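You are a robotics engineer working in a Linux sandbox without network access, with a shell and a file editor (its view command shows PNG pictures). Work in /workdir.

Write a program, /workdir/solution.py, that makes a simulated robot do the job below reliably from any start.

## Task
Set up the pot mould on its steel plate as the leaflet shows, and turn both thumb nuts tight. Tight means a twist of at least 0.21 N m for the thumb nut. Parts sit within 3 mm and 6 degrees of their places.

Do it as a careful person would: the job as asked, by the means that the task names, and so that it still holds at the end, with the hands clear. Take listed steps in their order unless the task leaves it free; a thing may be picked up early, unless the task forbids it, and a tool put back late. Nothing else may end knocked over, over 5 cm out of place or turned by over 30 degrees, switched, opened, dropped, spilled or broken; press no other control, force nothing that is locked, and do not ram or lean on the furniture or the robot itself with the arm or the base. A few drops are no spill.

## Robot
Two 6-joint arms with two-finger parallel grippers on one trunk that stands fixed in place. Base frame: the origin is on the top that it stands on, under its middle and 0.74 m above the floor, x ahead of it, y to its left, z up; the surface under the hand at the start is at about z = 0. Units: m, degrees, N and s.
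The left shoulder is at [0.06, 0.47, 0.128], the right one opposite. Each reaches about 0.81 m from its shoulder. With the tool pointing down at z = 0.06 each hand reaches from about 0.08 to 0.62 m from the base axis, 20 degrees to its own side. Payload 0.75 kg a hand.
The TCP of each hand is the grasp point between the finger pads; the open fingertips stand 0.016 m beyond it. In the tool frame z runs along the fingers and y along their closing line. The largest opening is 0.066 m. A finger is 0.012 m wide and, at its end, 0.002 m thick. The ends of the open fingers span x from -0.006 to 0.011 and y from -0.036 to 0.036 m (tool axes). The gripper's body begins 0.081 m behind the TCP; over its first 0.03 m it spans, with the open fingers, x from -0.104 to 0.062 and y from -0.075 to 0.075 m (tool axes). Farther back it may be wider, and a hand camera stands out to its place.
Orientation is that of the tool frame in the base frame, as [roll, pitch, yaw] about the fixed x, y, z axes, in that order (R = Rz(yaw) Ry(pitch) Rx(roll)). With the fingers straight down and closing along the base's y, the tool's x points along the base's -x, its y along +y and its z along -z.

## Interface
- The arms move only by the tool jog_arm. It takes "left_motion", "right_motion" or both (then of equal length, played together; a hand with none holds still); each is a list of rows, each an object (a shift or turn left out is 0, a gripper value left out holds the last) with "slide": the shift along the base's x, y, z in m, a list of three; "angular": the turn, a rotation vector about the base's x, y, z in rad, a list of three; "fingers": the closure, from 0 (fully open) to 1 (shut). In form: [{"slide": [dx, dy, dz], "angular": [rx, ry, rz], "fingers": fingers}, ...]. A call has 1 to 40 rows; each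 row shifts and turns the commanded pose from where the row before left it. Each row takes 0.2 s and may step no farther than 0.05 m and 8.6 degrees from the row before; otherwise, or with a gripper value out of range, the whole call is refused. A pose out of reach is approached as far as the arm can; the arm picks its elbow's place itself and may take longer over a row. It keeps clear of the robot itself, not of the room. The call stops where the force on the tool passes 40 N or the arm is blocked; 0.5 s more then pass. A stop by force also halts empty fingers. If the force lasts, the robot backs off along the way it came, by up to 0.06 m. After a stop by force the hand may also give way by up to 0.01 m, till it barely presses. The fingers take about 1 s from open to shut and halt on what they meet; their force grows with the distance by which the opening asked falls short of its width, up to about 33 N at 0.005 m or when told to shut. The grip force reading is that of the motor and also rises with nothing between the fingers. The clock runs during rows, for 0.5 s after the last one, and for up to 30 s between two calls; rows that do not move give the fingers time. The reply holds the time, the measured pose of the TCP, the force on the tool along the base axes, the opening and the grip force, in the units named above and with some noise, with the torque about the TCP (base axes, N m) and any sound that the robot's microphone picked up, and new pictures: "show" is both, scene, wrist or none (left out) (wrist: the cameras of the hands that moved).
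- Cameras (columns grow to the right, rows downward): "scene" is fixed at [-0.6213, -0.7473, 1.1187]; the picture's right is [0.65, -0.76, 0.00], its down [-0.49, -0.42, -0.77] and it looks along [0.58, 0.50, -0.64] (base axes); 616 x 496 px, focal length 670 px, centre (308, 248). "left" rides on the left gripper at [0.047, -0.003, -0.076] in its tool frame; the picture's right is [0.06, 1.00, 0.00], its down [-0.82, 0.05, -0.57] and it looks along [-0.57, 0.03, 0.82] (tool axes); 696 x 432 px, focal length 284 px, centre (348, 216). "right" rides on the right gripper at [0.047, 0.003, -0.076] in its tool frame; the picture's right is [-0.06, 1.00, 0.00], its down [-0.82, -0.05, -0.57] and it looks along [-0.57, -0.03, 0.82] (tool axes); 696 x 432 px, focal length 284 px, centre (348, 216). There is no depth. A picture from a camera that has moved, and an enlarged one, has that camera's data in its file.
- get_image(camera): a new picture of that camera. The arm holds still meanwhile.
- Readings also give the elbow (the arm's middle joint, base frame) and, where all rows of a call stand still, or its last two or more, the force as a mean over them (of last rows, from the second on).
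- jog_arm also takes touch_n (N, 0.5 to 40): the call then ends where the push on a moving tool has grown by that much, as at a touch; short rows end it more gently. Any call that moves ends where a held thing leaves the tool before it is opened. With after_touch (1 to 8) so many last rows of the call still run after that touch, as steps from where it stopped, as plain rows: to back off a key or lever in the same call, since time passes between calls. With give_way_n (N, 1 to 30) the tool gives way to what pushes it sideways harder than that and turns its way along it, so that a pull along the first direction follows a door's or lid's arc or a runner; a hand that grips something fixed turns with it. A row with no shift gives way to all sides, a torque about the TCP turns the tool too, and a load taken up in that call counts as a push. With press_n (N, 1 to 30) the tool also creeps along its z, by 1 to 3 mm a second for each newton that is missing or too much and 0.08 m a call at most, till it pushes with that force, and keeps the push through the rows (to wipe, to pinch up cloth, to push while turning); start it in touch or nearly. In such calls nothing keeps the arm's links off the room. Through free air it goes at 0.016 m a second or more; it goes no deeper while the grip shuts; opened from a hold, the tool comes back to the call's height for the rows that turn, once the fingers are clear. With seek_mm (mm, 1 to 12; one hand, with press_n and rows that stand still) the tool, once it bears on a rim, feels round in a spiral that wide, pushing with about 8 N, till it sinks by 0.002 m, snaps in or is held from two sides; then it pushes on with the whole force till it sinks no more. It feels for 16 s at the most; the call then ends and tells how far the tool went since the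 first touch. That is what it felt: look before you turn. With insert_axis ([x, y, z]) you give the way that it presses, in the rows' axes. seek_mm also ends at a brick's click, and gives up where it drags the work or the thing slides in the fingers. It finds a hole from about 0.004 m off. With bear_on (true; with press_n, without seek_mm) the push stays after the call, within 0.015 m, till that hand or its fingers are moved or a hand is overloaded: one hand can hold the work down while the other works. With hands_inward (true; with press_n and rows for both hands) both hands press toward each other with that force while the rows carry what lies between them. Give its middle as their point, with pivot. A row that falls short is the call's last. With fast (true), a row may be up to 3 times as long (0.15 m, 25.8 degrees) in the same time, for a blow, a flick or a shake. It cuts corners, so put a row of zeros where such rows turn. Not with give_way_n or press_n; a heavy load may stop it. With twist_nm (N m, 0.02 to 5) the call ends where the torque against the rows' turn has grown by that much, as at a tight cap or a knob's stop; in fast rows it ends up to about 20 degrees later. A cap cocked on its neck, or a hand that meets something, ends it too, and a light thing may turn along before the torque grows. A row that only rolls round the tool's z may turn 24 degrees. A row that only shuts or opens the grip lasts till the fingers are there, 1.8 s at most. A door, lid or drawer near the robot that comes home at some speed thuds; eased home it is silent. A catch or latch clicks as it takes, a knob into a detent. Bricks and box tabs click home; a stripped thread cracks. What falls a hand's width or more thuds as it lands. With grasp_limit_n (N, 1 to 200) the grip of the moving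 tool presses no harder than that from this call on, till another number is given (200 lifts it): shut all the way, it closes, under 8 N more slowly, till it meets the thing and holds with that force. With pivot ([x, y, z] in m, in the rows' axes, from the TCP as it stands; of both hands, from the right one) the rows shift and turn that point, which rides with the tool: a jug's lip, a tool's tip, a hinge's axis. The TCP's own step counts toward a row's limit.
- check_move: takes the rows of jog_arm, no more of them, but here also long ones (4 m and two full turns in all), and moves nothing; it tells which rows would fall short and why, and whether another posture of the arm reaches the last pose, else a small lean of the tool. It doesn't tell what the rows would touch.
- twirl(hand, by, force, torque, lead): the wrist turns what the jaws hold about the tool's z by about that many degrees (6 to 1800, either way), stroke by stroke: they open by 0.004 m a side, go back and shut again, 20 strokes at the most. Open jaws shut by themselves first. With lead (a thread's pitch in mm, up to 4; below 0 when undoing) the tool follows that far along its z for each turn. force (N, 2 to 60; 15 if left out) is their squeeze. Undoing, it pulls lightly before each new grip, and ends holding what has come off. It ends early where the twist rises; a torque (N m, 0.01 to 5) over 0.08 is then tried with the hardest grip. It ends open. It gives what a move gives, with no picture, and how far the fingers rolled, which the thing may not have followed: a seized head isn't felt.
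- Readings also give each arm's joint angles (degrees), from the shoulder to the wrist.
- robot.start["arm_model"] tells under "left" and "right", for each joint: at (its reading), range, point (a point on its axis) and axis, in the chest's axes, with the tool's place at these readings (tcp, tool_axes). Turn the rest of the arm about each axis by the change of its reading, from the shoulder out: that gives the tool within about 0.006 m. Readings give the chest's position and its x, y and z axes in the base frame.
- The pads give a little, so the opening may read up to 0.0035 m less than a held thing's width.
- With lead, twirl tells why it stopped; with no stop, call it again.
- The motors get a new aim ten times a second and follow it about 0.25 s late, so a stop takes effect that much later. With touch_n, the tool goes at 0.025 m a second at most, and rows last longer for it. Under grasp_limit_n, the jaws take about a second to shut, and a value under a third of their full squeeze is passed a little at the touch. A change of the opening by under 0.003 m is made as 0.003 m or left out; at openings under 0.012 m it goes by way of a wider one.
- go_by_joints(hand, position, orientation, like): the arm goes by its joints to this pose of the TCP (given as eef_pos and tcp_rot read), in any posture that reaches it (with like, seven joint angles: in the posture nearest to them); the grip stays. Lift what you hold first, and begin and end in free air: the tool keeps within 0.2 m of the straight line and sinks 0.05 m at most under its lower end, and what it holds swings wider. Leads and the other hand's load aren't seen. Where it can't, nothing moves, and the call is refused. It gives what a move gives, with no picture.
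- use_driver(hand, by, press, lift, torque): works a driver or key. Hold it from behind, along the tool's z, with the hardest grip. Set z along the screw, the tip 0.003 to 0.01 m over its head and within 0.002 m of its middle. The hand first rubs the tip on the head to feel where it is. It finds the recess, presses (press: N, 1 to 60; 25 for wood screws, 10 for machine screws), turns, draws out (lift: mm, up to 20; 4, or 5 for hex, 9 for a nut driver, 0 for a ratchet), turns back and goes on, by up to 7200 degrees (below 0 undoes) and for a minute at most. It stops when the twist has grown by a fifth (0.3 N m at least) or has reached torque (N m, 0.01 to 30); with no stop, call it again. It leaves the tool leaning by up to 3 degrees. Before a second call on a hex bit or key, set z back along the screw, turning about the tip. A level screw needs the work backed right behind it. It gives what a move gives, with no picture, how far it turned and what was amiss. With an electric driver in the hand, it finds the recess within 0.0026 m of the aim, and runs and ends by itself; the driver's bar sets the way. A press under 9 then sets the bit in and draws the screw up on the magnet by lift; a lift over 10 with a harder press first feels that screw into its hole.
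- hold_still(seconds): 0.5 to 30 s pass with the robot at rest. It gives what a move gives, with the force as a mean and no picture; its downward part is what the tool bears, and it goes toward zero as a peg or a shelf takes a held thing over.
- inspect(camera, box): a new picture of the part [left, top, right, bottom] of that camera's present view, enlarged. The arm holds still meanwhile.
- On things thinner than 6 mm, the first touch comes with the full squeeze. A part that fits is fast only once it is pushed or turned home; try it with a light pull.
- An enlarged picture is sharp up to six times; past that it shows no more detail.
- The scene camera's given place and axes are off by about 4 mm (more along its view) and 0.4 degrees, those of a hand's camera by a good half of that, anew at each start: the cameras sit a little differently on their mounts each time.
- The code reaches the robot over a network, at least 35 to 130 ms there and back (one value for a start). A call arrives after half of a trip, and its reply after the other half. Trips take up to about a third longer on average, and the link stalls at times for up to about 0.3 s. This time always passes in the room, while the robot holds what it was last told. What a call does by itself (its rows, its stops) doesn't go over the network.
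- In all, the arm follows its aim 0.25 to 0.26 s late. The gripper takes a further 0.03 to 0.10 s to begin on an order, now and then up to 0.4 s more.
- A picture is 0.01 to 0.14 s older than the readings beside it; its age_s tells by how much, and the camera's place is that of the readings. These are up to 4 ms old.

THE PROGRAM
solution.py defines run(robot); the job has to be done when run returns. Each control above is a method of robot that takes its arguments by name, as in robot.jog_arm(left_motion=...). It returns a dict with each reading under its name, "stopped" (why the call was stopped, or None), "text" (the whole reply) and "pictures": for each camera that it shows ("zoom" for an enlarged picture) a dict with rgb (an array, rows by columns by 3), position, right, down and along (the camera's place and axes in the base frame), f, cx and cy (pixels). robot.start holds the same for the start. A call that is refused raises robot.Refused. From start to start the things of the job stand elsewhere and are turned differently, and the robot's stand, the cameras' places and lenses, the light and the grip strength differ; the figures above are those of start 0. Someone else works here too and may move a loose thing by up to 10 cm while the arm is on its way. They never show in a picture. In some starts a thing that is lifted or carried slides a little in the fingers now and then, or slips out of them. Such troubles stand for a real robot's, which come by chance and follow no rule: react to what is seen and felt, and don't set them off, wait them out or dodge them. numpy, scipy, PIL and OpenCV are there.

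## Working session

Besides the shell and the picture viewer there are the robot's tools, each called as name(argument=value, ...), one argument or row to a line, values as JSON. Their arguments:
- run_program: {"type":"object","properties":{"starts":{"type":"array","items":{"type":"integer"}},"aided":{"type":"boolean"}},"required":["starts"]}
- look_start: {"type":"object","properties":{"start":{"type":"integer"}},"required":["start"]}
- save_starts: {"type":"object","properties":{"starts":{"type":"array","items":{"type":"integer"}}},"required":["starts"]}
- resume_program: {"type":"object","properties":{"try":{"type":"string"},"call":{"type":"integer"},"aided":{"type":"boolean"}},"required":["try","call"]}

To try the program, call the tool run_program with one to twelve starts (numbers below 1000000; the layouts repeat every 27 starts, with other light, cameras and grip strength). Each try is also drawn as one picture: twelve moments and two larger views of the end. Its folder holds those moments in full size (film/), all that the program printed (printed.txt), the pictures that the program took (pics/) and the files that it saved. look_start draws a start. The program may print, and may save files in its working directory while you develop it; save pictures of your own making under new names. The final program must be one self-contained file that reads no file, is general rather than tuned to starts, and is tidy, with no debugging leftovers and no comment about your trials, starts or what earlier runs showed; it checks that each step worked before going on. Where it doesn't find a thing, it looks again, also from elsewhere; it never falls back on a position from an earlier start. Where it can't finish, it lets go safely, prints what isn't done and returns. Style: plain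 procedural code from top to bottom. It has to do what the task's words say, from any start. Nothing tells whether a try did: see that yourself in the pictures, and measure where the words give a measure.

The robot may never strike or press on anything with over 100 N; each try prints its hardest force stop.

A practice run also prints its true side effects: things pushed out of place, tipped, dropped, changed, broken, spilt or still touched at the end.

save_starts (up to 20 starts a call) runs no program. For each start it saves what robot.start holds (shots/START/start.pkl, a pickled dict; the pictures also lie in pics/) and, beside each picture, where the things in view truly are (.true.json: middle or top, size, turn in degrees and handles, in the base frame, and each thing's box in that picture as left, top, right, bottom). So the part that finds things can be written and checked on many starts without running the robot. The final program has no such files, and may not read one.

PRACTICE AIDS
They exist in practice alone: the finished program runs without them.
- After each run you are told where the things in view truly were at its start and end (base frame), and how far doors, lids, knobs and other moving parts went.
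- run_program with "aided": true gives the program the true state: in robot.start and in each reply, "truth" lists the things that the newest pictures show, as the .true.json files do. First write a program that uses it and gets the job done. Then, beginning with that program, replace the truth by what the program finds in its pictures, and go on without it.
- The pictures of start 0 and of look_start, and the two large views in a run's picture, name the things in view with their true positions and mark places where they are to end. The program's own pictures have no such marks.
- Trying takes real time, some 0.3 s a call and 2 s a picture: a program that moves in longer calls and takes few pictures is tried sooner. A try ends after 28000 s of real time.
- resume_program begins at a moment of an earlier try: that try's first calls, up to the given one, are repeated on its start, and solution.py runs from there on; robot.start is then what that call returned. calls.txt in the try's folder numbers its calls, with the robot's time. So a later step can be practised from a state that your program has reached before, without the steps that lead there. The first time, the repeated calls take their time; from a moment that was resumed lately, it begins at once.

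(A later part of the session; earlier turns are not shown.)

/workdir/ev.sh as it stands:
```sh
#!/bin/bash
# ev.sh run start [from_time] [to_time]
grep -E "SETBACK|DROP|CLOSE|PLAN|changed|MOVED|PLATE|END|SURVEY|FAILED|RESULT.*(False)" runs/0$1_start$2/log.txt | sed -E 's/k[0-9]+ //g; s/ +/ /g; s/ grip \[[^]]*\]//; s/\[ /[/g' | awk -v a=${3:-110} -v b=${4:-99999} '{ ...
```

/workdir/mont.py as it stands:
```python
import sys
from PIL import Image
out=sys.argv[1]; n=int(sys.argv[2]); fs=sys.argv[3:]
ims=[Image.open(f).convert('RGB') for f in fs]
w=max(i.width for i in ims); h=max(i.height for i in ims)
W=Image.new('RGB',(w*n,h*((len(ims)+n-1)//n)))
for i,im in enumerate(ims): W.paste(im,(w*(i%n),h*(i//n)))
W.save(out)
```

```bash
cd /workdir; for s in 83 87 88 89 95 97 101 102; do echo "== $s"; grep -cE "SETBACK" runs/043_start$s/log.txt; grep -E "SETBACK|DROP|!!|no route|RESULT.*False" runs/043_start$s/log.txt | sed -E 's/k[0-9]+ //g' | cut -c1-200 | head -12; done
```

```text
== 83
13
[1207]   !! right 65 ['stopped in row 3 (right hand): the torque grew by the amount asked; the commanded pose is now the measured one'] [71.7, 22.0, 0.0, 82.4, 3.9, 74.9, -149.6]
[1293] SETBACK the nut has slid too far in the fingers
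[1307]   no route left [ -53.   37.   58.  -19.   51. -146.] [-115.   11.  111.    1.   83.    6.]
[1316]   no route left [ -53.   37.   58.  -19.   51. -146.] [-115.   11.  111.    1.   83.    6.]
[1316] SETBACK the left arm finds no clear way
[1330]   no route left [ -53.   36.   58.  -19.   51. -146.] [-116.   13.  109.    2.   86.    5.]
[1373]   RESULT nut False True  -0.5   0.5   0.0 /  0.0   0.0   1.0 
[1440]   no route right [88. 39. 66. 30. 49. -9.] [120.  46.  50. -45.  71. -10.]
[1485] SETBACK the nut has slid too far in the fingers
[1501]   no route left [-64.  39.  52.  20.  60. 145.] [-125.   11.  114.   16.   81.   37.]
[1643] SETBACK the nut has slid too far in the fingers
[1688]   no route right [123.  35.  82. -59.  56.  94.] [ 31. -14. 116.  36.  46. -54.]
== 87
0
[167]   RESULT core True False  -2.7   2.6  -0.0 / -0.0   0.0  -0.1 
[1305]   !! left 65 ['stopped in row 15 (left hand): the torque grew by the amount asked; the commanded pose is now the measured one'] [54.9, 25.7, 0.0, 76.8, 1.2, 77.8, -119.0]
[1784]   !! right 65 ['stopped in row 20 (right hand): the torque grew by the amount asked; the commanded pose is now the measured one'] [52.4, 14.3, 0.0, 94.3, -1.1, 69.1, 136.8]
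== 88
0
[1464]   !! left 65 ['stopped in row 22 (left hand): the torque grew by the amount asked; the commanded pose is now the measured one'] [58.6, 29.4, 0.0, 70.2, 2.3, 79.8, -152.9]
[1948]   !! right 65 ['stopped in row 18 (right hand): the torque grew by the amount asked; the commanded pose is now the measured one'] [47.7, 12.4, 0.0, 97.3, -1.4, 69.3, 128.8]
== 89
0
[1154]   !! left 65 ['stopped in row 3 (left hand): the torque grew by the amount asked; the commanded pose is now the measured one'] [60.1, 35.4, 0.0, 60.1, -0.5, 85.0, 147.5]
[1599]   !! right 65 ['stopped in row 3 (right hand): the torque grew by the amount asked; the commanded pose is now the measured one'] [44.5, 11.4, 0.0, 98.4, -2.3, 71.1, -148.4]
== 95
3
[188]   !! left 23 ['stopped in row 5 (left hand): the held thing left the tool; the commanded pose is now the measured one'] [87.6, 15.3, 0.0, 92.1, -11.2, 73.8, 77.1]
[189] DROP long wall [0.113 0.068 0.062]
[189] SETBACK the long wall has slipped out of the fingers
[687]   !! right 23 ['stopped in row 1 (right hand): the held thing left the tool; the commanded pose is now the measured one'] [9.0, 38.6, 0.0, 61.7, 1.0, 80.1, -0.5]
[688] DROP collar [ 0.581 -0.295  0.055]
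[688] SETBACK the collar has slipped out of the fingers
[787]   !! right 7 ['stopped in row 7 (right hand): the held thing left the tool; the commanded pose is now the measured one'] [8.2, 44.2, 0.0, 51.6, 0.9, 85.4, -2.8]
[788] DROP collar [ 0.584 -0.302  0.053]
[788] SETBACK the collar has slipped out of the fingers
[1544]   !! left 65 ['stopped in row 24 (left hand): the torque grew by the amount asked; the commanded pose is now the measured one'] [49.9, 36.6, 0.0, 57.8, 2.4, 83.3, -162.0]
[1678]   no route right [79. 31. 75.  9. 80. 54.] [38. 30. 60.  8. 96. 56.]
[2075]   !! right 65 ['stopped in row 25 (right hand): the torque grew by the amount asked; the commanded pose is now the measured one'] [41.7, 25.6, 0.0, 76.9, -0.6, 76.5, 158.8]
== 97
1
[576]   !! right 7 ['stopped in row 7 (right hand): the held thing left the tool; the commanded pose is now the measured one'] [133.0, -7.6, 0.0, 128.2, -0.6, 59.8, 18.4]
[578] DROP bar [-0.129 -0.268  0.06 ]
[578] SETBACK the bar has slipped out of the fingers
[623]   no route left [-46. -19.  86.   1. 104. -90.] [-132.   35.   63.   52.   70.  -46.]
[1472]   !! right 65 ['stopped in row 7 (right hand): the torque grew by the amount asked; the commanded pose is now the measured one'] [68.5, -2.6, 0.0, 116.4, -0.4, 66.7, -124.1]
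[1904]   !! left 65 ['stopped in row 21 (left hand): the torque grew by the amount asked; the commanded pose is now the measured one'] [72.4, 19.2, 0.0, 86.8, 1.5, 73.3, -146.4]
== 101
0
[515]   no route right [ 79.  22.  89.  12.  34. -20.] [ 27.  44.  43.  33.  79. -68.]
[1405]   !! right 65 ['stopped in row 18 (right hand): the torque grew by the amount asked; the commanded pose is now the measured one'] [49.9, 23.6, 0.0, 79.6, 1.2, 72.8, 130.5]
[2731]   !! right 11 ['stopped in row 9 (right hand): the torque grew by the amount asked; the commanded pose is now the measured one'] [40.8, 40.8, 0.0, 57.3, -19.9, 51.1, 41.1]
== 102
1
[852]   !! left 7 ['stopped in row 7 (left hand): the held thing left the tool; the commanded pose is now the measured one'] [55.5, -8.9, 0.0, 125.7, 7.7, 35.0, -17.2]
[853] DROP pin [0.254 0.154 0.056]
[853] SETBACK the pin has slipped out of the fingers
[1428]   !! right 65 ['stopped in row 18 (right hand): the torque grew by the amount asked; the commanded pose is now the measured one'] [48.4, 13.2, 0.0, 95.8, 1.7, 68.6, 125.0]
[1910]   !! left 65 ['stopped in row 24 (left hand): the torque grew by the amount asked; the commanded pose is now the measured one'] [56.2, 28.7, 0.0, 71.3, 0.6, 77.6, -158.6]
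```

```bash
cd /workdir && ./ev.sh 43 83 900 | head -50
```

```text
[1235] PLAN nut left seated tilt 36 cost 2.6 [-0.052 0.211 -0. ] [0.402 -0.071 0.094] [-0. 0. 1.]
[1247] PLAN nut left seated tilt 36 cost 2.6 [-0.055 0.212 0. ] [0.402 -0.071 0.094] [-0. 0. 1.]
[1293] changed 0.5 -1.9 0.7 / 8.9 1.7 -0.1 False
[1293] SETBACK the nut has slid too far in the fingers
[1299] PLAN set down nut [-0.055 0.213 0. ] [0. 0. 1.]
[1316] SETBACK the left arm finds no clear way
[1321] PLAN set down nut [-0.055 0.213 0. ] [0. 0. 1.]
[1373] RESULT nut False True -0.5 0.5 0.0 / 0.0 0.0 1.0 
[1413] SURVEY 2 nut -53.4 207.2 0.3 / 0.1 2.9 171.9
[1450] CLOSE nut 0.91 [-55. 210. 11.] [0. 0.01 1. ] 
[1450] PLAN nut left seated tilt 36 cost 2.7 [-0.055 0.21 0. ] [0.402 -0.071 0.094] [0. 0. 1.]
[1485] changed 0.7 -0.7 -0.8 / 6.0 3.1 -0.1 False
[1485] SETBACK the nut has slid too far in the fingers
[1490] PLAN set down nut [-0.056 0.213 0. ] [0. 0. 1.]
[1527] changed -0.7 0.0 0.0 / -0.4 -9.0 -0.9 True
[1533] changed -0.6 0.2 -0.1 / -2.4 -8.2 -0.2 True
[1544] PLAN nut left seated tilt 36 cost 2.7 [-0.055 0.213 0. ] [0.402 -0.071 0.094] [-0. -0. 1.]
[1592] changed -0.0 -1.0 -1.5 / 3.1 -5.0 0.7 True
[1605] changed -0.0 -1.0 -1.5 / 2.0 -5.7 0.9 True
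[1643] changed 0.5 -1.3 -1.0 / 8.0 4.4 -1.0 False
[1643] SETBACK the nut has slid too far in the fingers
[1647] PLAN set down nut [-0.053 0.213 0. ] [0. 0. 1.]
[1672] changed 0.6 -0.2 0.8 / 3.1 9.8 0.8 True
[1677] changed 0.6 -0.2 0.1 / 3.1 10.2 1.0 True
[1688] PLAN nut left seated tilt 36 cost 2.7 [-0.053 0.214 0. ] [0.402 -0.071 0.094] [-0. -0. 1.]
[1707] SETBACK the right arm finds no clear way
[1744] PLAN nut left seated tilt 36 cost 2.7 [-0.053 0.214 0. ] [0.402 -0.071 0.094] [-0. -0. 1.]
[1756] SETBACK the right arm finds no clear way
[1789] PLAN nut left seated tilt 36 cost 2.7 [-0.053 0.214 0. ] [0.402 -0.071 0.094] [-0. -0. 1.]
[1800] SETBACK the right arm finds no clear way
[1833] PLAN nut left seated tilt 36 cost 2.7 [-0.053 0.214 0. ] [0.402 -0.071 0.094] [-0. -0. 1.]
[1844] SETBACK the right arm finds no clear way
[1876] PLAN nut left seated tilt 36 cost 2.7 [-0.053 0.214 0. ] [0.402 -0.071 0.094] [-0. -0. 1.]
[1887] SETBACK the right arm finds no clear way
[1919] PLAN nut left seated tilt 36 cost 2.7 [-0.053 0.214 0. ] [0.402 -0.071 0.094] [-0. -0. 1.]
[1934] SETBACK the right arm finds no clear way
[1966] PLAN nut left seated tilt 36 cost 2.7 [-0.053 0.214 0. ] [0.402 -0.071 0.094] [-0. -0. 1.]
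[1976] SETBACK the right arm finds no clear way
[2009] PLAN nut left seated tilt 36 cost 2.7 [-0.053 0.214 0. ] [0.402 -0.071 0.094] [-0. -0. 1.]
[2020] SETBACK the right arm finds no clear way
[2053] PLAN nut left seated tilt 36 cost 2.7 [-0.053 0.214 0. ] [0.402 -0.071 0.094] [-0. -0. 1.]
[2064] SETBACK the right arm finds no clear way
[2064] FAILED the right arm finds no clear way
[2099] END real 4279 cpu 3179
```

```bash
cd /workdir && awk '{t=$0; sub(/^(k[0-9]+ )*\[/,"",t); t=t+0; if(t>=1235&&t<=1420) print}' runs/043_start83/log.txt | cut -c1-210 | head -70; for s in 83 87 88 89 95 97 101 102; do tail -1 runs/043_start$s/log.txt; done
```

```text
[1235]   work nut   0.0  -0.0  -0.1 / -0.0   0.0   3.4 hand   0.3  -0.1   0.2 /  0.2   0.1   0.0 [0.95] [0.87 0.69 0.66 0.75 0.84 0.94 0.83 0.76 0.38 0.3 ] [496. 536. 349. 106. 340.  70. 785. 254. 790.  68. 158
k215 k216 k217 k218 [1235]   nut at 85.9 11 
[1235]   RESULT tighten -107.7   0.5  85.9 / -0.0  -0.0  22.6 
[1235] CK 632
[1235] PLAN nut left seated tilt 36 cost 2.6 grip [ 0.  0. 17.] [-0.052  0.211 -0.   ] [ 0.402 -0.071  0.094] [-0.  0.  1.]
[1242]    route left [array([-109.,  -17.,  133.,   71.,   50.,  -63.]), array([-122.,    8.,  119.,   22.,   90.,    5.]), array([-121.,   16.,  105.,   10.,   93.,   15.])]
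[1247]     guess 0  -2.5   1.8   0.0 / -0.0   0.0  16.7 0.99 85.0
[1247]     guess 0  -2.5   1.8   0.0 / -0.0   0.0  17.7 0.99 85.0
[1247]     guess 0  -2.5   1.9   0.0 / -0.0   0.0  18.2 0.99 85.0
[1247]   look nut  -2.5   1.8   0.0 / -0.0   0.0  16.7 hand  -0.0  -0.0  -0.5 /  0.0  -0.0  -0.1 0.99 85.0
k219 [1247] CK 636
[1247] PLAN nut left seated tilt 36 cost 2.6 grip [ 0.  0. 17.] [-0.055  0.212  0.   ] [ 0.402 -0.071  0.094] [-0.  0.  1.]
[1253]     guess 0  -0.2   0.2   0.0 / -0.0   0.0   1.1 1.0 85.0
[1253]     guess 0  -0.2   0.2   0.0 / -0.0   0.0   1.6 1.0 85.0
[1253]     guess 0  -0.2   0.2   0.0 /  0.0   0.0  45.3 0.99 85.0
[1253]   look nut  -0.2   0.2   0.0 / -0.0   0.0   1.1 hand   0.0  -0.0  -0.5 /  0.0  -0.0   0.0 1.0 85.0
k220 [1260]    settle  -0.1   0.8   0.4 /  0.3   0.4  -0.3 miss 0.97
[1261]   at grip True   0.2   0.7   0.7 /  0.4   0.2  -0.0
[1263]   gripped 0.0286   0.9   1.2  -0.5 /  0.3   0.2  -0.1
[1267]   lifted 0.0286   0.7  -1.0  -3.6 /  0.4  -0.2   0.3
[1267]    route left [array([-116.,   18.,  103.,    3.,   95.,    4.]), array([-121.,   -7.,   87.,   39.,  110.,    2.]), array([ -53.,   37.,   54.,  -18.,   57., -148.])]
[1279]   work nut  -0.1   0.5  -0.8 / -1.2  -2.6  -0.8 hand  -1.8   2.1  -2.5 / -0.9  -0.9   0.3 [0.67 0.67] [0.45 0.58 0.41 0.69 0.48 0.92 0.45 0.35 0.79 0.71 0.  ] [303. 343. 412.  29.  29. 298. 273. 553. 593
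k221 k222 k223 k224 [1287]    settle   0.7   1.0   9.8 / -0.5  -0.4   0.0 miss 3.93
[1290]    settle  -0.4   0.5   3.3 / -0.1  -0.6   0.1 miss 1.31
[1293]    settle  -0.7   0.2   3.0 / -0.2  -0.3  -0.1 miss 1.19
[1293]   work nut   2.2  -0.4   2.9 /  1.3  11.8   0.7 hand   0.6   4.5   0.2 / -3.0   0.5   0.4 [0.57 0.62] [0.7  0.67 0.67 0.67 0.49 0.89 0.61 0.55 0.66 0.64 0.  ] [293. 306. 310.  24.  27. 280. 380. 550. 566
k225 k226 k227 k228 [1293]   changed   0.5  -1.9   0.7 /  8.9   1.7  -0.1 False
[1293] SETBACK the nut has slid too far in the fingers
[1293] CK 661
[1299]   work nut   0.3   0.4   0.2 / -1.4   1.3  -0.4 hand  -0.2   4.6  -1.7 / -1.8   0.0   0.2 [0.6  0.61] [0.69 0.53 0.52 0.67 0.47 0.85 0.59 0.53 0.64 0.64 0.  ] [285. 318. 284.  25.  27. 206. 305. 424. 410
k229 k230 k231 k232 [1299] PLAN set down nut [-0.055  0.213  0.   ] [0. 0. 1.]
[1299]    route right [array([ 49., -19., 119.,   1.,  38.,  -1.]), array([ 73.,  24.,  84.,  44.,  60., -68.]), array([ 79.,  35.,  68.,  45.,  60., -78.])]
[1307]   no route left [ -53.   37.   58.  -19.   51. -146.] [-115.   11.  111.    1.   83.    6.]
[1307]    route right [array([ 79.,  35.,  69.,  44.,  59., -77.]), array([ 48.,   3.,  67.,  26.,  86., -39.]), array([ 15., -18.,  85.,   0., 105.,   0.])]
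[1316]   no route left [ -53.   37.   58.  -19.   51. -146.] [-115.   11.  111.    1.   83.    6.]
[1316] SETBACK the left arm finds no clear way
[1316] CK 669
[1321]   work nut  -0.7  -0.2  -0.4 /  0.8  -3.1   0.3 hand  -1.7   3.4  -2.2 / -1.6  -0.9   0.3 [0.93 0.93] [0.64 0.72 0.94 0.69 0.57 0.84 0.51 0.5  0.92 0.57 0.  ] [150. 564. 660.  34.  77. 234. 370. 568. 728
k233 k234 k235 k236 [1321] PLAN set down nut [-0.055  0.213  0.   ] [0. 0. 1.]
[1321]    route right [array([ 16., -17.,  83.,   2., 107.,  -2.]), array([ 67.,  17.,  71.,  34.,  74., -31.]), array([ 79.,  35.,  68.,  45.,  60., -78.])]
[1330]   no route left [ -53.   36.   58.  -19.   51. -146.] [-116.   13.  109.    2.   86.    5.]
[1330]    route right [array([ 79.,  34.,  69.,  43.,  58., -76.]), array([ 48.,   2.,  67.,  26.,  85., -39.]), array([ 15., -18.,  85.,   0., 105.,   0.])]
[1339]    route left [array([ -53.,   36.,   58.,  -19.,   51., -146.]), array([-109.,  -14.,  111.,   11.,  111.,    6.]), array([-116.,   13.,  109.,    2.,   86.,    5.])]
[1356]   work nut  -0.9  -0.3   0.5 /  1.0  -1.6   0.5 hand  -0.1   0.3   0.5 / -0.0   0.0  -0.0 [0.57 0.56] [] [269.] []
k237 k238 k239 k240 [1362]    settle  -0.2   0.2   0.0 /  0.1   0.4  -0.1 miss 0.17
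[1362]   work nut   0.5   0.3  -0.1 / -0.5   1.2  -1.1 hand   0.4  -0.3  -0.4 /  0.1  -0.1   0.1 [0.65 0.66] [] [268.] []
k241 k242 k243 k244 [1362]   line up  -0.5  -0.2  -0.0 / -0.8   1.0   0.7 miss 0.31
[1364]    lower -0.6 lag 0.0   0.8   0.4   1.9 /  0.1  -0.2  -0.3 [-4.3, -9.8, 3.4]
[1365]    lower -5.1 lag 0.5   0.7   0.6   6.2 / -0.1  -0.0  -0.1 [-0.3, -0.6, 21.1]
[1366]   work nut   0.2   0.2   0.0 / -0.6   0.7  -0.4 hand  -0.1  -0.1   0.1 /  0.1  -0.1   0.1 [0.68 0.68] [] [262.] []
k245 k246 k247 k248 [1366]   held at  -0.9  -0.7   1.3 / -0.5   1.1   0.2
[1373]   work nut  -0.4  -1.1   0.0 / -0.0  -0.0   0.8 hand   0.1  -0.2  -0.8 / -0.0  -0.0   0.2 [0.41 0.4 ] [] [466.] []
k249 k250 k251 k252 [1373]   RESULT nut False True  -0.5   0.5   0.0 /  0.0   0.0   1.0 
[1373] CK 703
[1373]    route left [array([-116.,   14.,  109.,    2.,   86.,    6.]), array([-117.,   -0.,   97.,   -1.,   85.,   -4.]), array([-114.,  -13.,   96.,    0.,   99.,    0.])]
[1378]    route left [array([-114.,  -13.,   95.,   -0.,   99.,   -0.]), array([-57., -10.,  84.,   4., 114.,   8.]), array([-15., -18.,  85.,   0., 105.,   0.])]
[1392]    route left [array([-14., -19.,  85.,  -0., 105.,   1.]), array([-35., -15.,  86.,   3.,  95.,  68.]), array([-45., -18.,  85.,   0., 105.,  90.])]
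[1400]    route left [array([-45., -17.,  83.,   0., 106.,  90.]), array([-42., -15.,  86.,   3.,  95., -47.]), array([-45., -18.,  85.,   0., 105., -90.])]
[1413]    likely nut [19.2 19.8  4.7  4.7  5.3  4.9  4.5  4.4  4.8  4.6  4.7  4.8] [0.65 0.67 0.63 0.44 0.49 0.41 0.6  0.42 0.66 0.61 0.63 0.44]
[1413]    likely nut [19.2 18.2 19.3 14.7  5.1  5.6  4.9  5.   4.7  4.7  5.1  5.1] [0.65 0.61 0.65 0.78 0.63 0.47 0.6  0.62 0.59 0.58 0.63 0.62]
[1413]     try nut -54.2 208.3  -0.7 /  0.3   1.5 172.4 0.89 131.0 [0.55]
[1413]     try nut -53.9 208.3  -0.6 /  0.2   1.6 172.3 0.89 131.0 [0.56]
[1413]     try nut -54.2 208.9  -1.0 / -0.8  -1.2 -143.1 0.85 131.0 [0.61]
[1413]     try nut -54.6 210.4  21.0 /-13.0 -179.1   2.8 0.9 102.0 [0.67]
[1413]     try nut -54.5 210.7  20.9 /-14.6 -179.0   3.1 0.9 103.0 [0.68]
[1413]     try nut -54.4 209.5  21.4 / 76.5 162.4  -2.8 0.88 102.0 [0.67]
[1413]     try nut -54.1 208.7  -0.9 /  0.0   1.5 125.7 0.85 131.0 [0.62]
[1413]     try nut -54.6 208.7  -0.7 /  0.2   1.5 127.5 0.89 131.0 [0.59]
[1413]     try nut -53.4 208.8  -0.8 /  0.5   1.7 169.8 0.89 131.0 [0.6]
[1413]     try nut -54.4 210.1  21.1 / 80.6 160.5  -2.6 0.87 102.0 [0.7]
[2099] END real 4279 cpu 3179
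[1836] END real 1240 cpu 209
[2005] END real 1359 cpu 232
[1647] END real 1189 cpu 213
[2133] END real 1462 cpu 284
[1957] END real 1452 cpu 281
[2781] END real 1767 cpu 297
[1965] END real 1390 cpu 246
```

View /workdir/runs/043_start83/film.png

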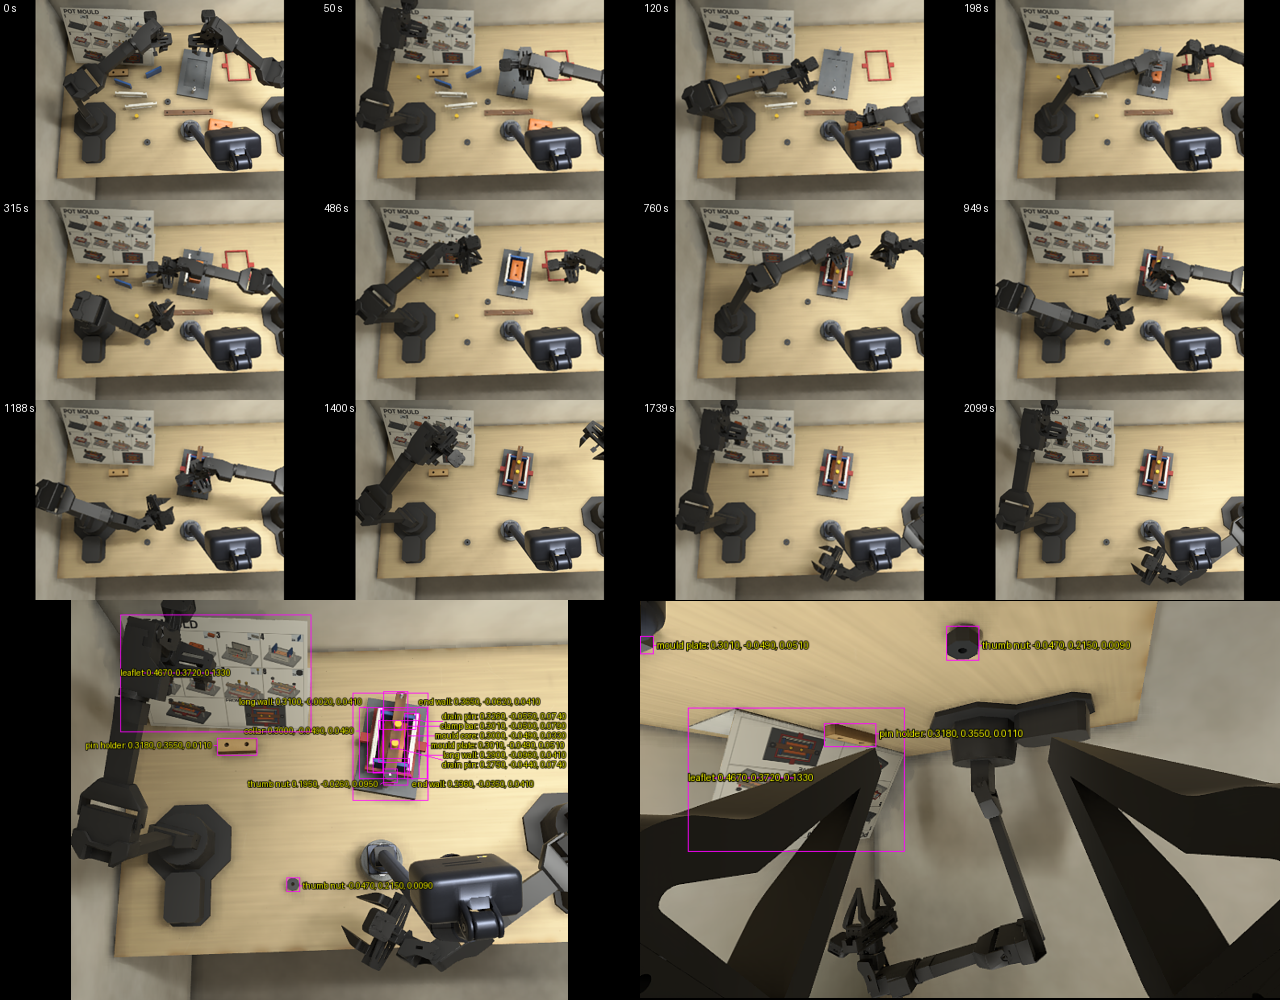

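```bash
cd /workdir && ls runs/043_start83/k22[1-8]* && rm -f v/a.png; python3 mont.py v/a.png 2 runs/043_start83/k22[5-8]*; cat src/see.py
```

```text
runs/043_start83/k221_work.png
runs/043_start83/k222_work.png
runs/043_start83/k223_work.png
runs/043_start83/k224_work.png
runs/043_start83/k225_work.png
runs/043_start83/k226_work.png
runs/043_start83/k227_work.png
runs/043_start83/k228_work.png
# ---------------------------------------------------------------- looking and measuring

ERROR_SPREAD = np.r_[np.radians([0.7, 0.7, 0.7, 3, 3, 3]), spread(1, 0.3)]
HAND_SPREAD = spread(1.2, 0.3)
UPRIGHT_SPREAD = spread((0.5, 0.5, 0.003), (0.003, 0.003, 0.3))
# The share of its outline that each kind has to show at a close look.
GOOD_MATCH = {"core": 0.8, "long wall": 0.58, "end wall": 0.53, "collar": 0.7, "bar": 0.82, "pin": 0.65, "nut": 0.72}


def ranged(reach, step):
    return np.arange(-round(reach / step), round(reach / step) + 1) * step


def all_bodies():
    return standing() + [body for arm in ARMS.values() for body in arm_bodies(arm)]


def middle_of(thing):
    return carry(world(thing), thing["shape"]["middle"])


def corners_of(*things):
    return np.concatenate([carry(world(thing), thing["shape"]["corners"]) for thing in things])


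def snap(name, points=None):
    """A new view by this camera, enlarged round the points where that is worth it."""
    lens = CELL["lenses"][name]
    size = lens["size"]
    pixels = np.array([(0, 0), size]) if points is None else np.clip(project(lens, points)[0], 0, size)
    half = size * max(((np.ptp(pixels, axis=0) + 24) / size).max(), 1 / 5) / 2
    if half[0] > 0.42 * size[0]:
        picture = CELL["robot"].get_image(camera=name)["pictures"][name]
    else:
        middle = np.clip((pixels.min(0) + pixels.max(0)) / 2, half, size - half)
        box = [int(edge) for edge in np.r_[middle - half, middle + half]]
        picture = CELL["robot"].inspect(camera=name, box=box)["pictures"]["zoom"]
    return make_view(picture, lens["camera"])


def snapshot(view, anchor=None):
    """A copy of the view, with its camera and the robot in it fixed as they are now, or tied to the anchor."""
    frame = pose() if anchor is None else inv(world(anchor))
    robot = [node(frame @ world(body), body["shape"], anchor) for arm in ARMS.values() for body in arm_bodies(arm)]
    camera = node(frame @ world(view["camera"]), None, anchor)
    return dict(view, camera=camera, robot=robot + [CELL["fixtures"]], fields={})


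def fit_mount(arm, views):
    """Find where the camera really sits from the fingers' edges in its views."""
    fingers, shifts = list(arm["fingers"].values()), ranged(6, 1)
    arm["camera"]["T"] = arm["given mount"]
    hand = arm["hand"]["T"]
    grid = pose_grid(pose(), np.zeros(3), shifts, shifts, shifts, [0], [0], [0])
    scores = sum(edge_scores(view, finger, [], hand @ grid @ finger["T"], 2)[0] for finger in fingers for view in views)
    arm["camera"]["T"] = inv(grid[scores.argmax()]) @ arm["given mount"]
    result = fit(views, fingers, [], [(arm["camera"], arm["given mount"], spread(2.5, 0.02))], [1, 0.6, 0.4])
    log("mount", arm["side"], fmt(gap(arm["given mount"], arm["camera"]["T"])), result[1].round(2))  #DEV


def sight_plate(arm, view, doubt):
    """Find the hand's pose from the plate in its view, if it is off by up to doubt degrees, and keep the sighting.

    Gives the view, tied to the plate, in a list that is empty if the plate wasn't seen."""
    hand, plate, bodies, views = arm["hand"], CELL["plate"], all_bodies(), []
    angles = ranged(doubt, 0.7)
    grid = pose_grid(pose(), world(arm["camera"])[:3, 3], [0], [0], [0], angles, angles, ranged(doubt, 1.5))
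    scores = edge_scores(view, plate, bodies, grid @ plate["T"], 3, 200)[0]
    hand["T"] = inv(grid[scores.argmax()]) @ hand["T"]
    covariance, share, count = fit([view], [plate], bodies, [(hand, hand["T"], spread(15, 3))], [8, 5, 3, 2, 1.5])
    log("sight", arm["side"], np.degrees(arm["read"]).round(), fmt(gap(true_pose(arm["side"], arm["read"], arm["errors"]), hand["T"])), share.round(2), count)  #DEV
    keep(view, [plate], "sight")  #DEV
    if share[0] > 0.55 and count[0] > 120:
        weights = np.linalg.cholesky(np.linalg.inv(4 * covariance + np.diag(spread(0.3, 0.06) ** 2))).T
        CELL["sightings"].append((arm["side"], arm["read"], inv(plate["T"]) @ hand["T"], weights))
        views.append(snapshot(view, plate))
        solve_errors()
    update_arm(arm)
    return views


def solve_errors():
    """Find the joints' errors and the plate's place that best explain all sightings."""
    sigma, first = np.r_[ERROR_SPREAD, ERROR_SPREAD, 0.02, 0.02, 0.05], CELL["plate"]["T"]

    def unpack(z):
        x = z * sigma
        return {"left": x[:12], "right": x[12:24]}, nudged(first, np.array([x[24], x[25], 0, 0, 0, x[26]]))

    def misfit(z):
        errors, plate = unpack(z)
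        misses = np.array([weights @ gap(plate @ seen, true_pose(side, read, errors[side]))
                           for side, read, seen, weights in CELL["sightings"]])
        return np.r_[z, (misses / (1 + (misses ** 2).sum(1, keepdims=True) / 60) ** 0.25).ravel()]

    result = least_squares(misfit, np.r_[np.r_[ARMS["left"]["errors"], ARMS["right"]["errors"]] / sigma[:24], 0, 0, 0],
                           method="lm", ftol=1e-4)
    errors, CELL["plate"]["T"] = unpack(result.x)
    CELL["misfit"] = np.linalg.norm(result.fun[27:].reshape(-1, 6), axis=1).round(1)  #DEV
    for side, arm in ARMS.items():
        arm["errors"] = errors[side]
        update_arm(arm)


def sightings_by(arm):
    return sum(sighting[0] == arm["side"] for sighting in CELL["sightings"])


def calibrate(arm):
    """Learn the arm's errors by looking at the plate from several sides. Gives the views."""
    shots, views = [], []
    for distance, dip, swing, roll in ((0.27, 70, 25, 55), (0.27, 70, -25, -55), (0.33, 38, 35, -25), (0.33, 38, -35, 25),
                                       (0.24, 88, 0, 0), (0.3, 55, 0, 0), (0.26, 50, 0, 85), (0.26, 50, 0, -85),
                                       (0.35, 60, 15, 30), (0.35, 60, -15, -30)):
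        if len(views) >= 5:
            break
        points = carry(CELL["plate"]["T"], [(-0.04, 0, 0.02), (0.04, 0, 0.02)])
        q = viewpoint(arm, points, distance, dip, outward(arm, points.mean(0)) + swing,
                      standing() + arm_bodies(other_arm(arm)), roll)
        if q is not None and travel(arm, q):
            shots.append(snap(arm["side"]))
            if len(shots) == 2:
                fit_mount(arm, shots)
            views += sight_plate(arm, shots[-1], 9 if sightings_by(arm) < 2 else 4)
    if len(views) < 3:
        raise Failed(f"the {arm['side']} hand's camera doesn't show the plate clearly")
    return views


def search_near(views, thing, shifts, turns, bodies, lengthwise=None, blur=2):
    """Put the thing at the likeliest of the poses round its own, level with it."""
    T = world(thing)
    frame = flat(*middle_of(thing)[:2], yaw_of(T))
    shifts_along = shifts if lengthwise is None else lengthwise
    grid = frame @ pose_grid(pose(), np.zeros(3), shifts_along, shifts, [0], [0], [0], turns) @ inv(frame) @ T
    best = grid[sum(edge_scores(view, thing, bodies, grid, blur, 150)[0] for view in views).argmax()]
    thing["T"] = thing["T"] @ inv(T) @ best


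def resting_spread(T):
    """Six standard deviations, in its own axes, for a thing that rests in about this pose."""
    upward = T[2, :3] ** 2
    return spread(np.sqrt(25 - 24.9 * upward), np.sqrt(0.04 + 16 * upward))


def look_at_part(arm, part):
    """Measure a loose part from the hand above it. Tells whether it is there.

    A long part is also tried farther along its own line. A later guess counts only if it fits clearly better."""
    hand, before, bodies, radius = arm["hand"], part["T"], all_bodies(), part["shape"]["radius"]
    views = [snap(arm["side"], corners_of(part) + 0.02 * np.sign(corners_of(part) - middle_of(part)))]
    shifts = (0, -0.04, 0.04, -0.08, 0.08) if radius > 0.05 and lean_of(before) < 2 else (0,)
    read, best = hand["T"], None
    for shift, guess in itertools.product(shifts, look_alikes(part) if lean_of(before) < 2 else [before]):
        hand["T"], part["T"] = read, guess @ pose((shift, 0, 0))
        search_near(views, part, ranged(12, 1), ranged(6, 1.5), bodies, ranged(12 + 120 * radius, 1.5))
        free = [(part, part["T"], resting_spread(part["T"])), (hand, read, HAND_SPREAD)]
        _, (share,), (count,) = fit(views, [part], bodies, free, [2, 1.2, 0.8])
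        log("    guess", shift, fmt(gap(before, part["T"])), round(share, 2), count)  #DEV
        if best is None or (share > best[0] + 0.04 and share * count > 0.8 * best[0] * best[1]):
            best = share, count, part["T"], hand["T"]
    share, count, part["T"], hand["T"] = best
    log("  look", part["kind"], fmt(gap(before, part["T"])), "hand", fmt(gap(read, hand["T"])), round(share, 2), count)  #DEV
    keep(views[0], [part], "look")  #DEV
    doubts = len(failed_grips(part, before)) + part["fell"]
    seen = count > 30 and share > max(GOOD_MATCH[part["kind"]] - 0.08 * doubts, 0.5)
    if seen:
        keep_trim(arm)
    update_arm(arm)
    return seen


def restore(free):
    for n, T, _ in free:
        n["T"] = T


def poses_of(nodes):
    return [(n, n["T"], None) for n in nodes]


def mould_match(result):
    """The matched share of the plate, or that of the parts on it if it is greater."""
    _, share, count = result
    return max(share[0], share[1:] @ count[1:] / (count[1:].sum() + 50))


def sight_mould(views, mould, bodies, hands):
    """Find the hands' poses from the mould in their views, and the mould's if it has been shifted."""
    plate = mould[0]
    match = mould_match(fit(views, mould, bodies, hands, [3, 2]))
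    if match > 0.62:
        return
    unshifted = poses_of([plate] + [hand for hand, _, _ in hands])
    restore(hands)
    search_near(views, plate, ranged(36, 3), ranged(12, 1.5), bodies, ranged(99, 3), 4)
    free = hands + [(plate, plate["T"], spread((4, 4, 0.003), (0.003, 0.003, 2)))]
    shifted = mould_match(fit(views, mould, bodies, free, [4, 3, 2]))
    log("  PLATE", fmt(gap(unshifted[0][1], plate["T"])), round(match, 2), round(shifted, 2))  #DEV
    if shifted < max(match + 0.08, 0.45):
        restore(unshifted)
        if match < 0.35:
            restore(hands)
            plate["doubted"] = True
            raise Failed("the plate isn't in its place")


def look_at_work(arm, part, *trials):
    """Measure the part and the hand against the mould, with both hands' cameras. Tells whether the part is there.

    A trial holds poses to try for the part, in the frame that it hangs on, and six standard deviations.
    A later trial counts only if it fits clearly better."""
    watcher, plate, bodies = other_arm(arm), CELL["plate"], all_bodies()
    mould = [plate] + [thing for thing in THINGS if thing["parent"] is plate and thing is not part]
    mould *= int(np.linalg.norm((middle_of(part) - middle_of(plate))[:2]) < 0.125 and not plate["doubted"])
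    views = [snap(arm["side"]), snap(watcher["side"], corners_of(part, *mould[:1]))]
    if part["shape"]["radius"] < 0.04:
        around = middle_of(part) + 0.035 * np.r_[np.eye(3), -np.eye(3)]
        views += [snap(arm["side"], around), snap(watcher["side"], around)]
    free = [(a["hand"], a["hand"]["T"], HAND_SPREAD) for a in (arm, watcher)]
    if mould:
        sight_mould(views[:2], mould, bodies, free)
    walls = [thing for thing in mould if thing["kind"] == "long wall" and not thing["doubted"]]
    free += [(wall, wall["T"], UPRIGHT_SPREAD) for wall in walls if "wall" in part["kind"]]
    start, results = poses_of([part] + [n for n, _, _ in free]), []
    for poses, doubt in trials:
        restore(start)
        frame = world(part) @ inv(part["T"])
        part["T"] = poses[sum(edge_scores(view, part, bodies, frame @ poses, 2, 120)[0] for view in views).argmax()]
        _, share, count = fit(views, [part] + mould, bodies, free + [(part, part["T"], doubt)], [2, 1.2, 0.8])
        results.append((share[0] - 0.05 * len(results), share, count, poses_of(n for n, _, _ in start)))
    _, share, count, poses = max(results, key=lambda result: result[0])
    restore(poses)
    log("  work", part["kind"], fmt(gap(start[0][1], part["T"])), "hand", fmt(gap(free[0][1], arm["hand"]["T"])), np.round([r[1][0] for r in results], 2), share[1:].round(2), count, [fmt(gap(T, n["T"])) for n, T, _ in free[2:]])  #DEV
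    for view in views: keep(view, [part] + mould, "work")  #DEV
    for a in (arm, watcher):
        keep_trim(a)
    for wall, matched, shown in zip(mould, share[1:], count[1:]):
        free_standing = part["kind"] in ("long wall", "end wall", "collar") and any(wall is other for other in walls)
        if free_standing and shown > 150 and matched < (0.32 if arm["held"] else 0.4):
            wall["doubted"] = wall["fell"] = True
            raise Failed("a long wall has fallen over")
    return share[0] > 0.45 and count[0] > 30
```

View /workdir/v/a.png

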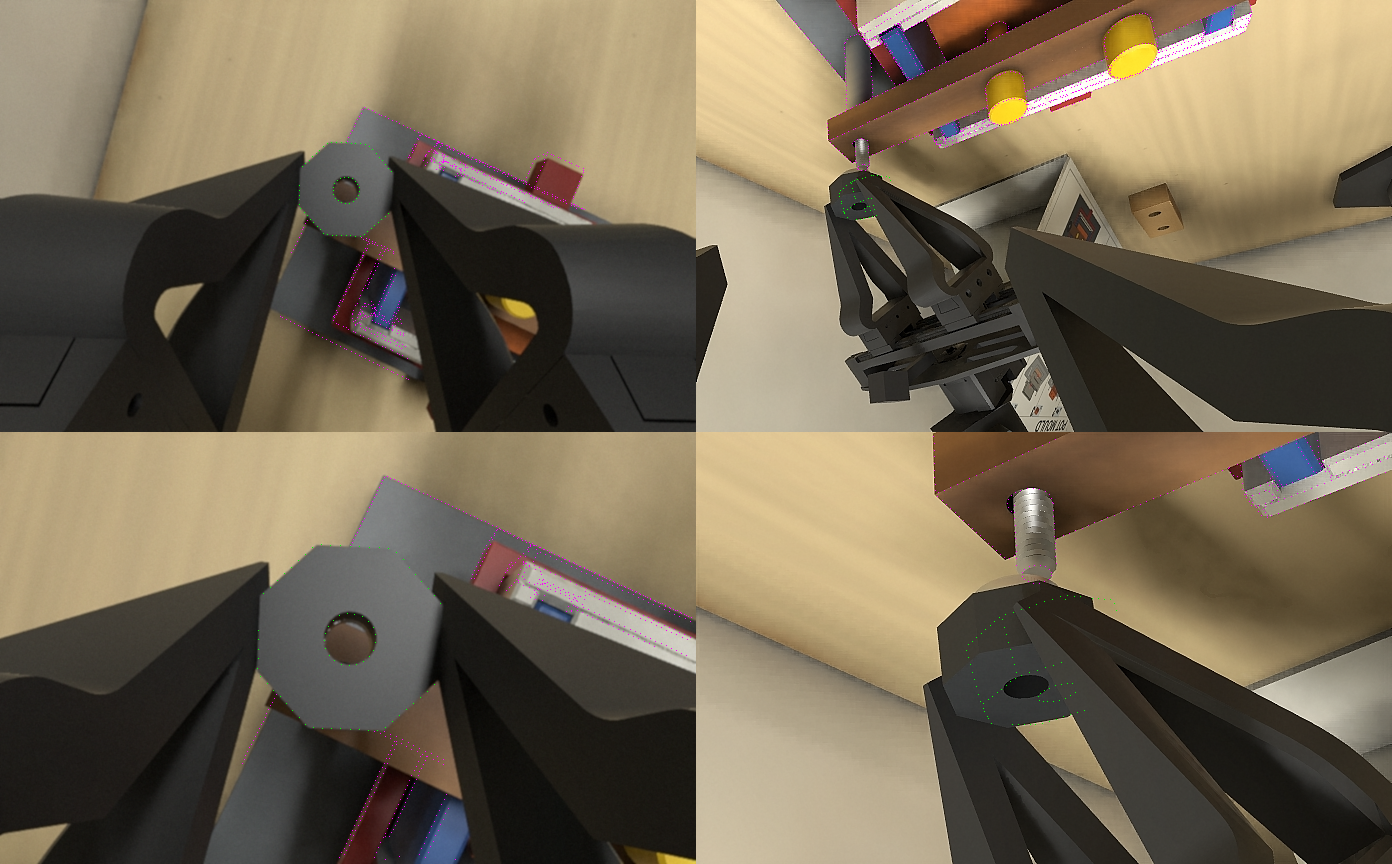

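```bash
cd /workdir && grep -E "sight|calibrated|mount" runs/043_start83/log.txt | sed -E 's/k[0-9]+ //g' | cut -c1-200; awk '{t=$0; sub(/^(k[0-9]+ )*\[/,"",t); t=t+0; if(t>=1450&&t<=1700) print}' runs/043_start83/log.txt | grep -E "work|line up|dip|PLAN" | sed -E 's/k[0-9]+ //g' | cut -c1-170 | head -30
```

```text
[12] mount left   0.6   0.6   1.1 / -0.0   0.0  -0.0 [1.   0.99]
[12] mount right   1.2  -0.5  -1.3 / -0.0   0.0   0.0 [1.   0.99]
[12] sight left [-39. -18.  85.  -1. 105.   0.]  12.2  -4.0  -1.9 /  4.2  -2.5   7.4 [0.92] [252.]
[12] sight right [ 39. -18.  85.   1. 105.  -1.] -14.7  11.0  -1.3 / -2.4  -1.9  -3.2 [0.87] [345.]
[21] sight left [-80.  18.  76.  18.  73.  13.]  -4.4   2.2   2.2 /  0.3  -0.1   0.2 [0.89] [524.]
[25] mount left   0.6   0.6   1.2 / -0.0   0.0  -0.0 [0.99 0.99]
[25] sight left [-48.  19.  76. -29.  71.  -2.]  -2.6  -5.1   1.1 /  0.7   0.4  -0.6 [0.89] [417.]
[29] sight left [ -92.   -4.  111.   39.   54. -100.]  -0.5   3.5  -3.6 /  0.3  -0.2   0.2 [0.96] [389.]
[34] sight left [-35.  -2. 108. -49.  57. 112.]  -0.2  -2.2   3.2 /  0.7  -0.4  -0.3 [0.93] [489.]
[37] sight left [-63.  18.  78.  -7.  63.   8.]  -0.3  -0.8  -0.1 /  0.3  -0.1   0.1 [0.98] [469.]
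[46] sight right [49. 14. 78. 17. 83. 17.]  -1.6   7.1   5.6 / -0.8  -0.2   0.7 [0.95] [484.]
[50] mount right   1.1  -0.5  -1.3 / -0.0   0.0   0.0 [0.99 0.99]
[50] sight right [ 71.  15.  76. -11.  84. -17.]   2.1   1.6   2.2 /  0.1   0.1  -0.2 [0.97] [517.]
[54] sight right [  24.  -15.  123.   46.   62. -111.]  -6.2   1.8  -3.9 / -0.5   0.7   0.7 [0.96] [498.]
[60] sight right [ 96. -17. 126. -42.  57. 112.]  -1.8   2.0  -1.7 / -0.4  -0.3  -0.5 [0.96] [406.]
[63] sight right [58. 23. 70.  5. 84. -1.]   0.8  -0.6   0.6 /  0.1   0.2  -0.1 [0.98] [581.]
[63] calibrated [3.5 2.1 3.7 3.2 5.2 3.6 2.4 1.6 2.6 2.5 2.5 1.7] [ 0.2976 -0.047   0.    ] -11.969308653143408 [array([-1.5,  1. , -0.5,  5.2,  1.1, -7.1]), array([ 1.7,  0.1, -0.2, -3.6, -0. ,  0.8]
[1207]   !! right 65 ['stopped in row 3 (right hand): the torque grew by the amount asked; the commanded pose is now the measured one'] [71.7, 22.0, 0.0, 82.4, 3.9, 74.9, -149.6]
[1450] PLAN nut left seated tilt 36 cost 2.7 grip [ 0.  0. 17.] [-0.055  0.21   0.   ] [ 0.402 -0.071  0.094] [0. 0. 1.]
[1485]   work nut   1.9   0.9   0.4 / -2.5   6.0  -2.0 hand   1.8   1.6   5.9 / -1.2   0.2  -0.2 [0.75 0.7 ] [0.81 0.57 0.72 0.62 0.56 0.78 0.61 0.78 0.59 0.67 0.  ] [263
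[1490]   work nut   0.3   0.3   0.3 / -0.7   1.4  -0.8 hand  -1.0   0.1  -0.9 /  0.3  -0.0  -0.1 [0.75 0.74] [0.8  0.62 0.7  0.69 0.63 0.76 0.61 0.79 0.54 0.65 0.  ] [257
[1490] PLAN set down nut [-0.056  0.213  0.   ] [0. 0. 1.]
[1527]   work nut  -2.4  -0.7  -0.7 /  2.2  -8.7   0.9 hand   0.1   0.2  -0.0 /  0.0   0.2   0.2 [0.73 0.74] [] [282.] []
[1533]   work nut   0.3  -0.5   0.1 /  1.1   1.3   1.5 hand   0.9  -2.3   0.1 /  0.1  -0.0  -0.0 [0.66 0.91] [] [312.] []
[1533]   line up  -0.9   0.2   0.4 / -2.6   0.8  -0.6 miss 0.44
[1537]   work nut  -0.0   0.1  -0.3 / -0.5  -0.6  -0.2 hand  -0.1   0.1  -0.2 /  0.0  -0.0  -0.0 [0.99 0.99] [] [298.] []
[1544]   work nut   0.2   0.3   0.0 /  0.0   0.0  -0.7 hand  -0.4   0.4  -0.6 /  0.0   0.0  -0.0 [0.96 0.96] [] [460.] []
[1544] PLAN nut left seated tilt 36 cost 2.7 grip [ 0.  0. 17.] [-0.055  0.213  0.   ] [ 0.402 -0.071  0.094] [-0. -0.  1.]
[1577]   work nut  -0.3   0.5  -1.4 / -1.2  -2.8  -0.7 hand  -0.7   2.8  -3.1 / -1.3  -0.5   0.5 [0.68 0.68] [0.53 0.67 0.7  0.82 0.49 0.93 0.49 0.39 0.75 0.53 0.98] [338
[1592]   work nut   1.3   1.2   0.6 / -3.6   5.1  -2.1 hand   0.1   4.3   0.7 / -2.7   0.3   0.3 [0.62 0.59] [0.72 0.61 0.73 0.85 0.54 0.92 0.59 0.52 0.75 0.48 0.97] [315
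[1592]   line up  -2.1   0.2   2.3 / -7.4  -5.4  -0.5 miss 3.92
[1605]   work nut  -0.3   0.2  -0.1 / -0.5  -1.2  -0.1 hand   0.9   0.1   4.3 /  0.2   0.2  -0.2 [0.59 0.6 ] [0.81 0.49 0.83 0.83 0.53 0.96 0.58 0.41 0.75 0.49 1.  ] [326
[1605]   line up  -0.2   1.5   6.7 / -0.0   1.6  -0.3 miss 2.58
[1622]   work nut   0.7  -1.3   0.5 /  4.0   2.9   1.9 hand   1.7  -0.7   0.7 /  0.5   0.9  -0.4 [0.66 0.66] [0.81 0.36 0.69 0.88 0.47 0.93 0.57 0.39 0.7  0.54 1.  ] [322
[1622]   line up   2.7   1.7   2.9 /  2.4  -3.9   0.1 miss 5.52
[1633]   work nut   0.4  -1.0  -0.1 /  3.2   0.8   1.8 hand   0.4  -0.3  -0.6 /  0.0   0.6   0.1 [0.56 0.52] [0.82 0.39 0.56 0.87 0.4  0.9  0.59 0.38 0.73 0.54 0.99] [324
[1633]   line up   0.8   1.3  -2.2 /  2.9  -1.7   0.2 miss 2.61
[1637]   work nut   0.0  -0.6   0.1 /  1.9   0.1   0.9 hand   0.3   0.0   0.6 /  0.0   0.0  -0.1 [0.54 0.54] [0.76 0.42 0.71 0.96 0.43 0.91 0.58 0.34 0.75 0.53 0.99] [326
[1637]   dip nut [-0.2 -2.4 -1.8 -4. ]   1.6   2.1  10.1 /  4.7  -3.2   0.6
[1643]   work nut   0.8   0.3   0.8 / -0.8   4.0  -1.2 hand  -0.3   0.4  -0.6 / -0.4  -0.1  -0.0 [0.58 0.48] [0.92 0.46 0.56 0.92 0.35 0.95 0.55 0.46 0.67 0.54 1.  ] [322
[1647]   work nut   0.4   0.1   0.3 / -0.2   1.7  -0.1 hand  -0.3   0.0  -0.1 /  0.0  -0.1   0.0 [0.57 0.5 ] [0.94 0.45 0.72 0.86 0.38 0.94 0.55 0.45 0.7  0.56 1.  ] [319
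[1647] PLAN set down nut [-0.053  0.213  0.   ] [0. 0. 1.]
[1672]   work nut  -3.3   0.8  -0.2 / -2.6 -10.0  -0.9 hand  -0.6  -1.7  -1.0 /  0.0  -0.1   0.1 [0.65 0.98] [] [262.] []
[1677]   work nut   0.2   0.1  -0.6 / -0.3  -0.3   0.0 hand  -0.0  -0.3   0.0 /  0.0   0.0   0.1 [0.99 0.99] [] [270.] []
[1677]   line up   0.1  -0.8   0.8 / -0.1   0.1  -0.1 miss 0.34
[1682]   work nut   0.0   0.0  -0.1 / -0.1  -0.2   0.1 hand   0.2  -0.1   0.1 /  0.0   0.0   0.1 [0.97 0.97] [] [272.] []
[1688]   work nut   0.4   0.3   0.0 /  0.0   0.0   0.0 hand   0.4   0.2  -0.6 /  0.0  -0.0   0.0 [0.96 0.96] [] [444.] []
[1688] PLAN nut left seated tilt 36 cost 2.7 grip [ 0.  0. 17.] [-0.053  0.214  0.   ] [ 0.402 -0.071  0.094] [-0. -0.  1.]
```

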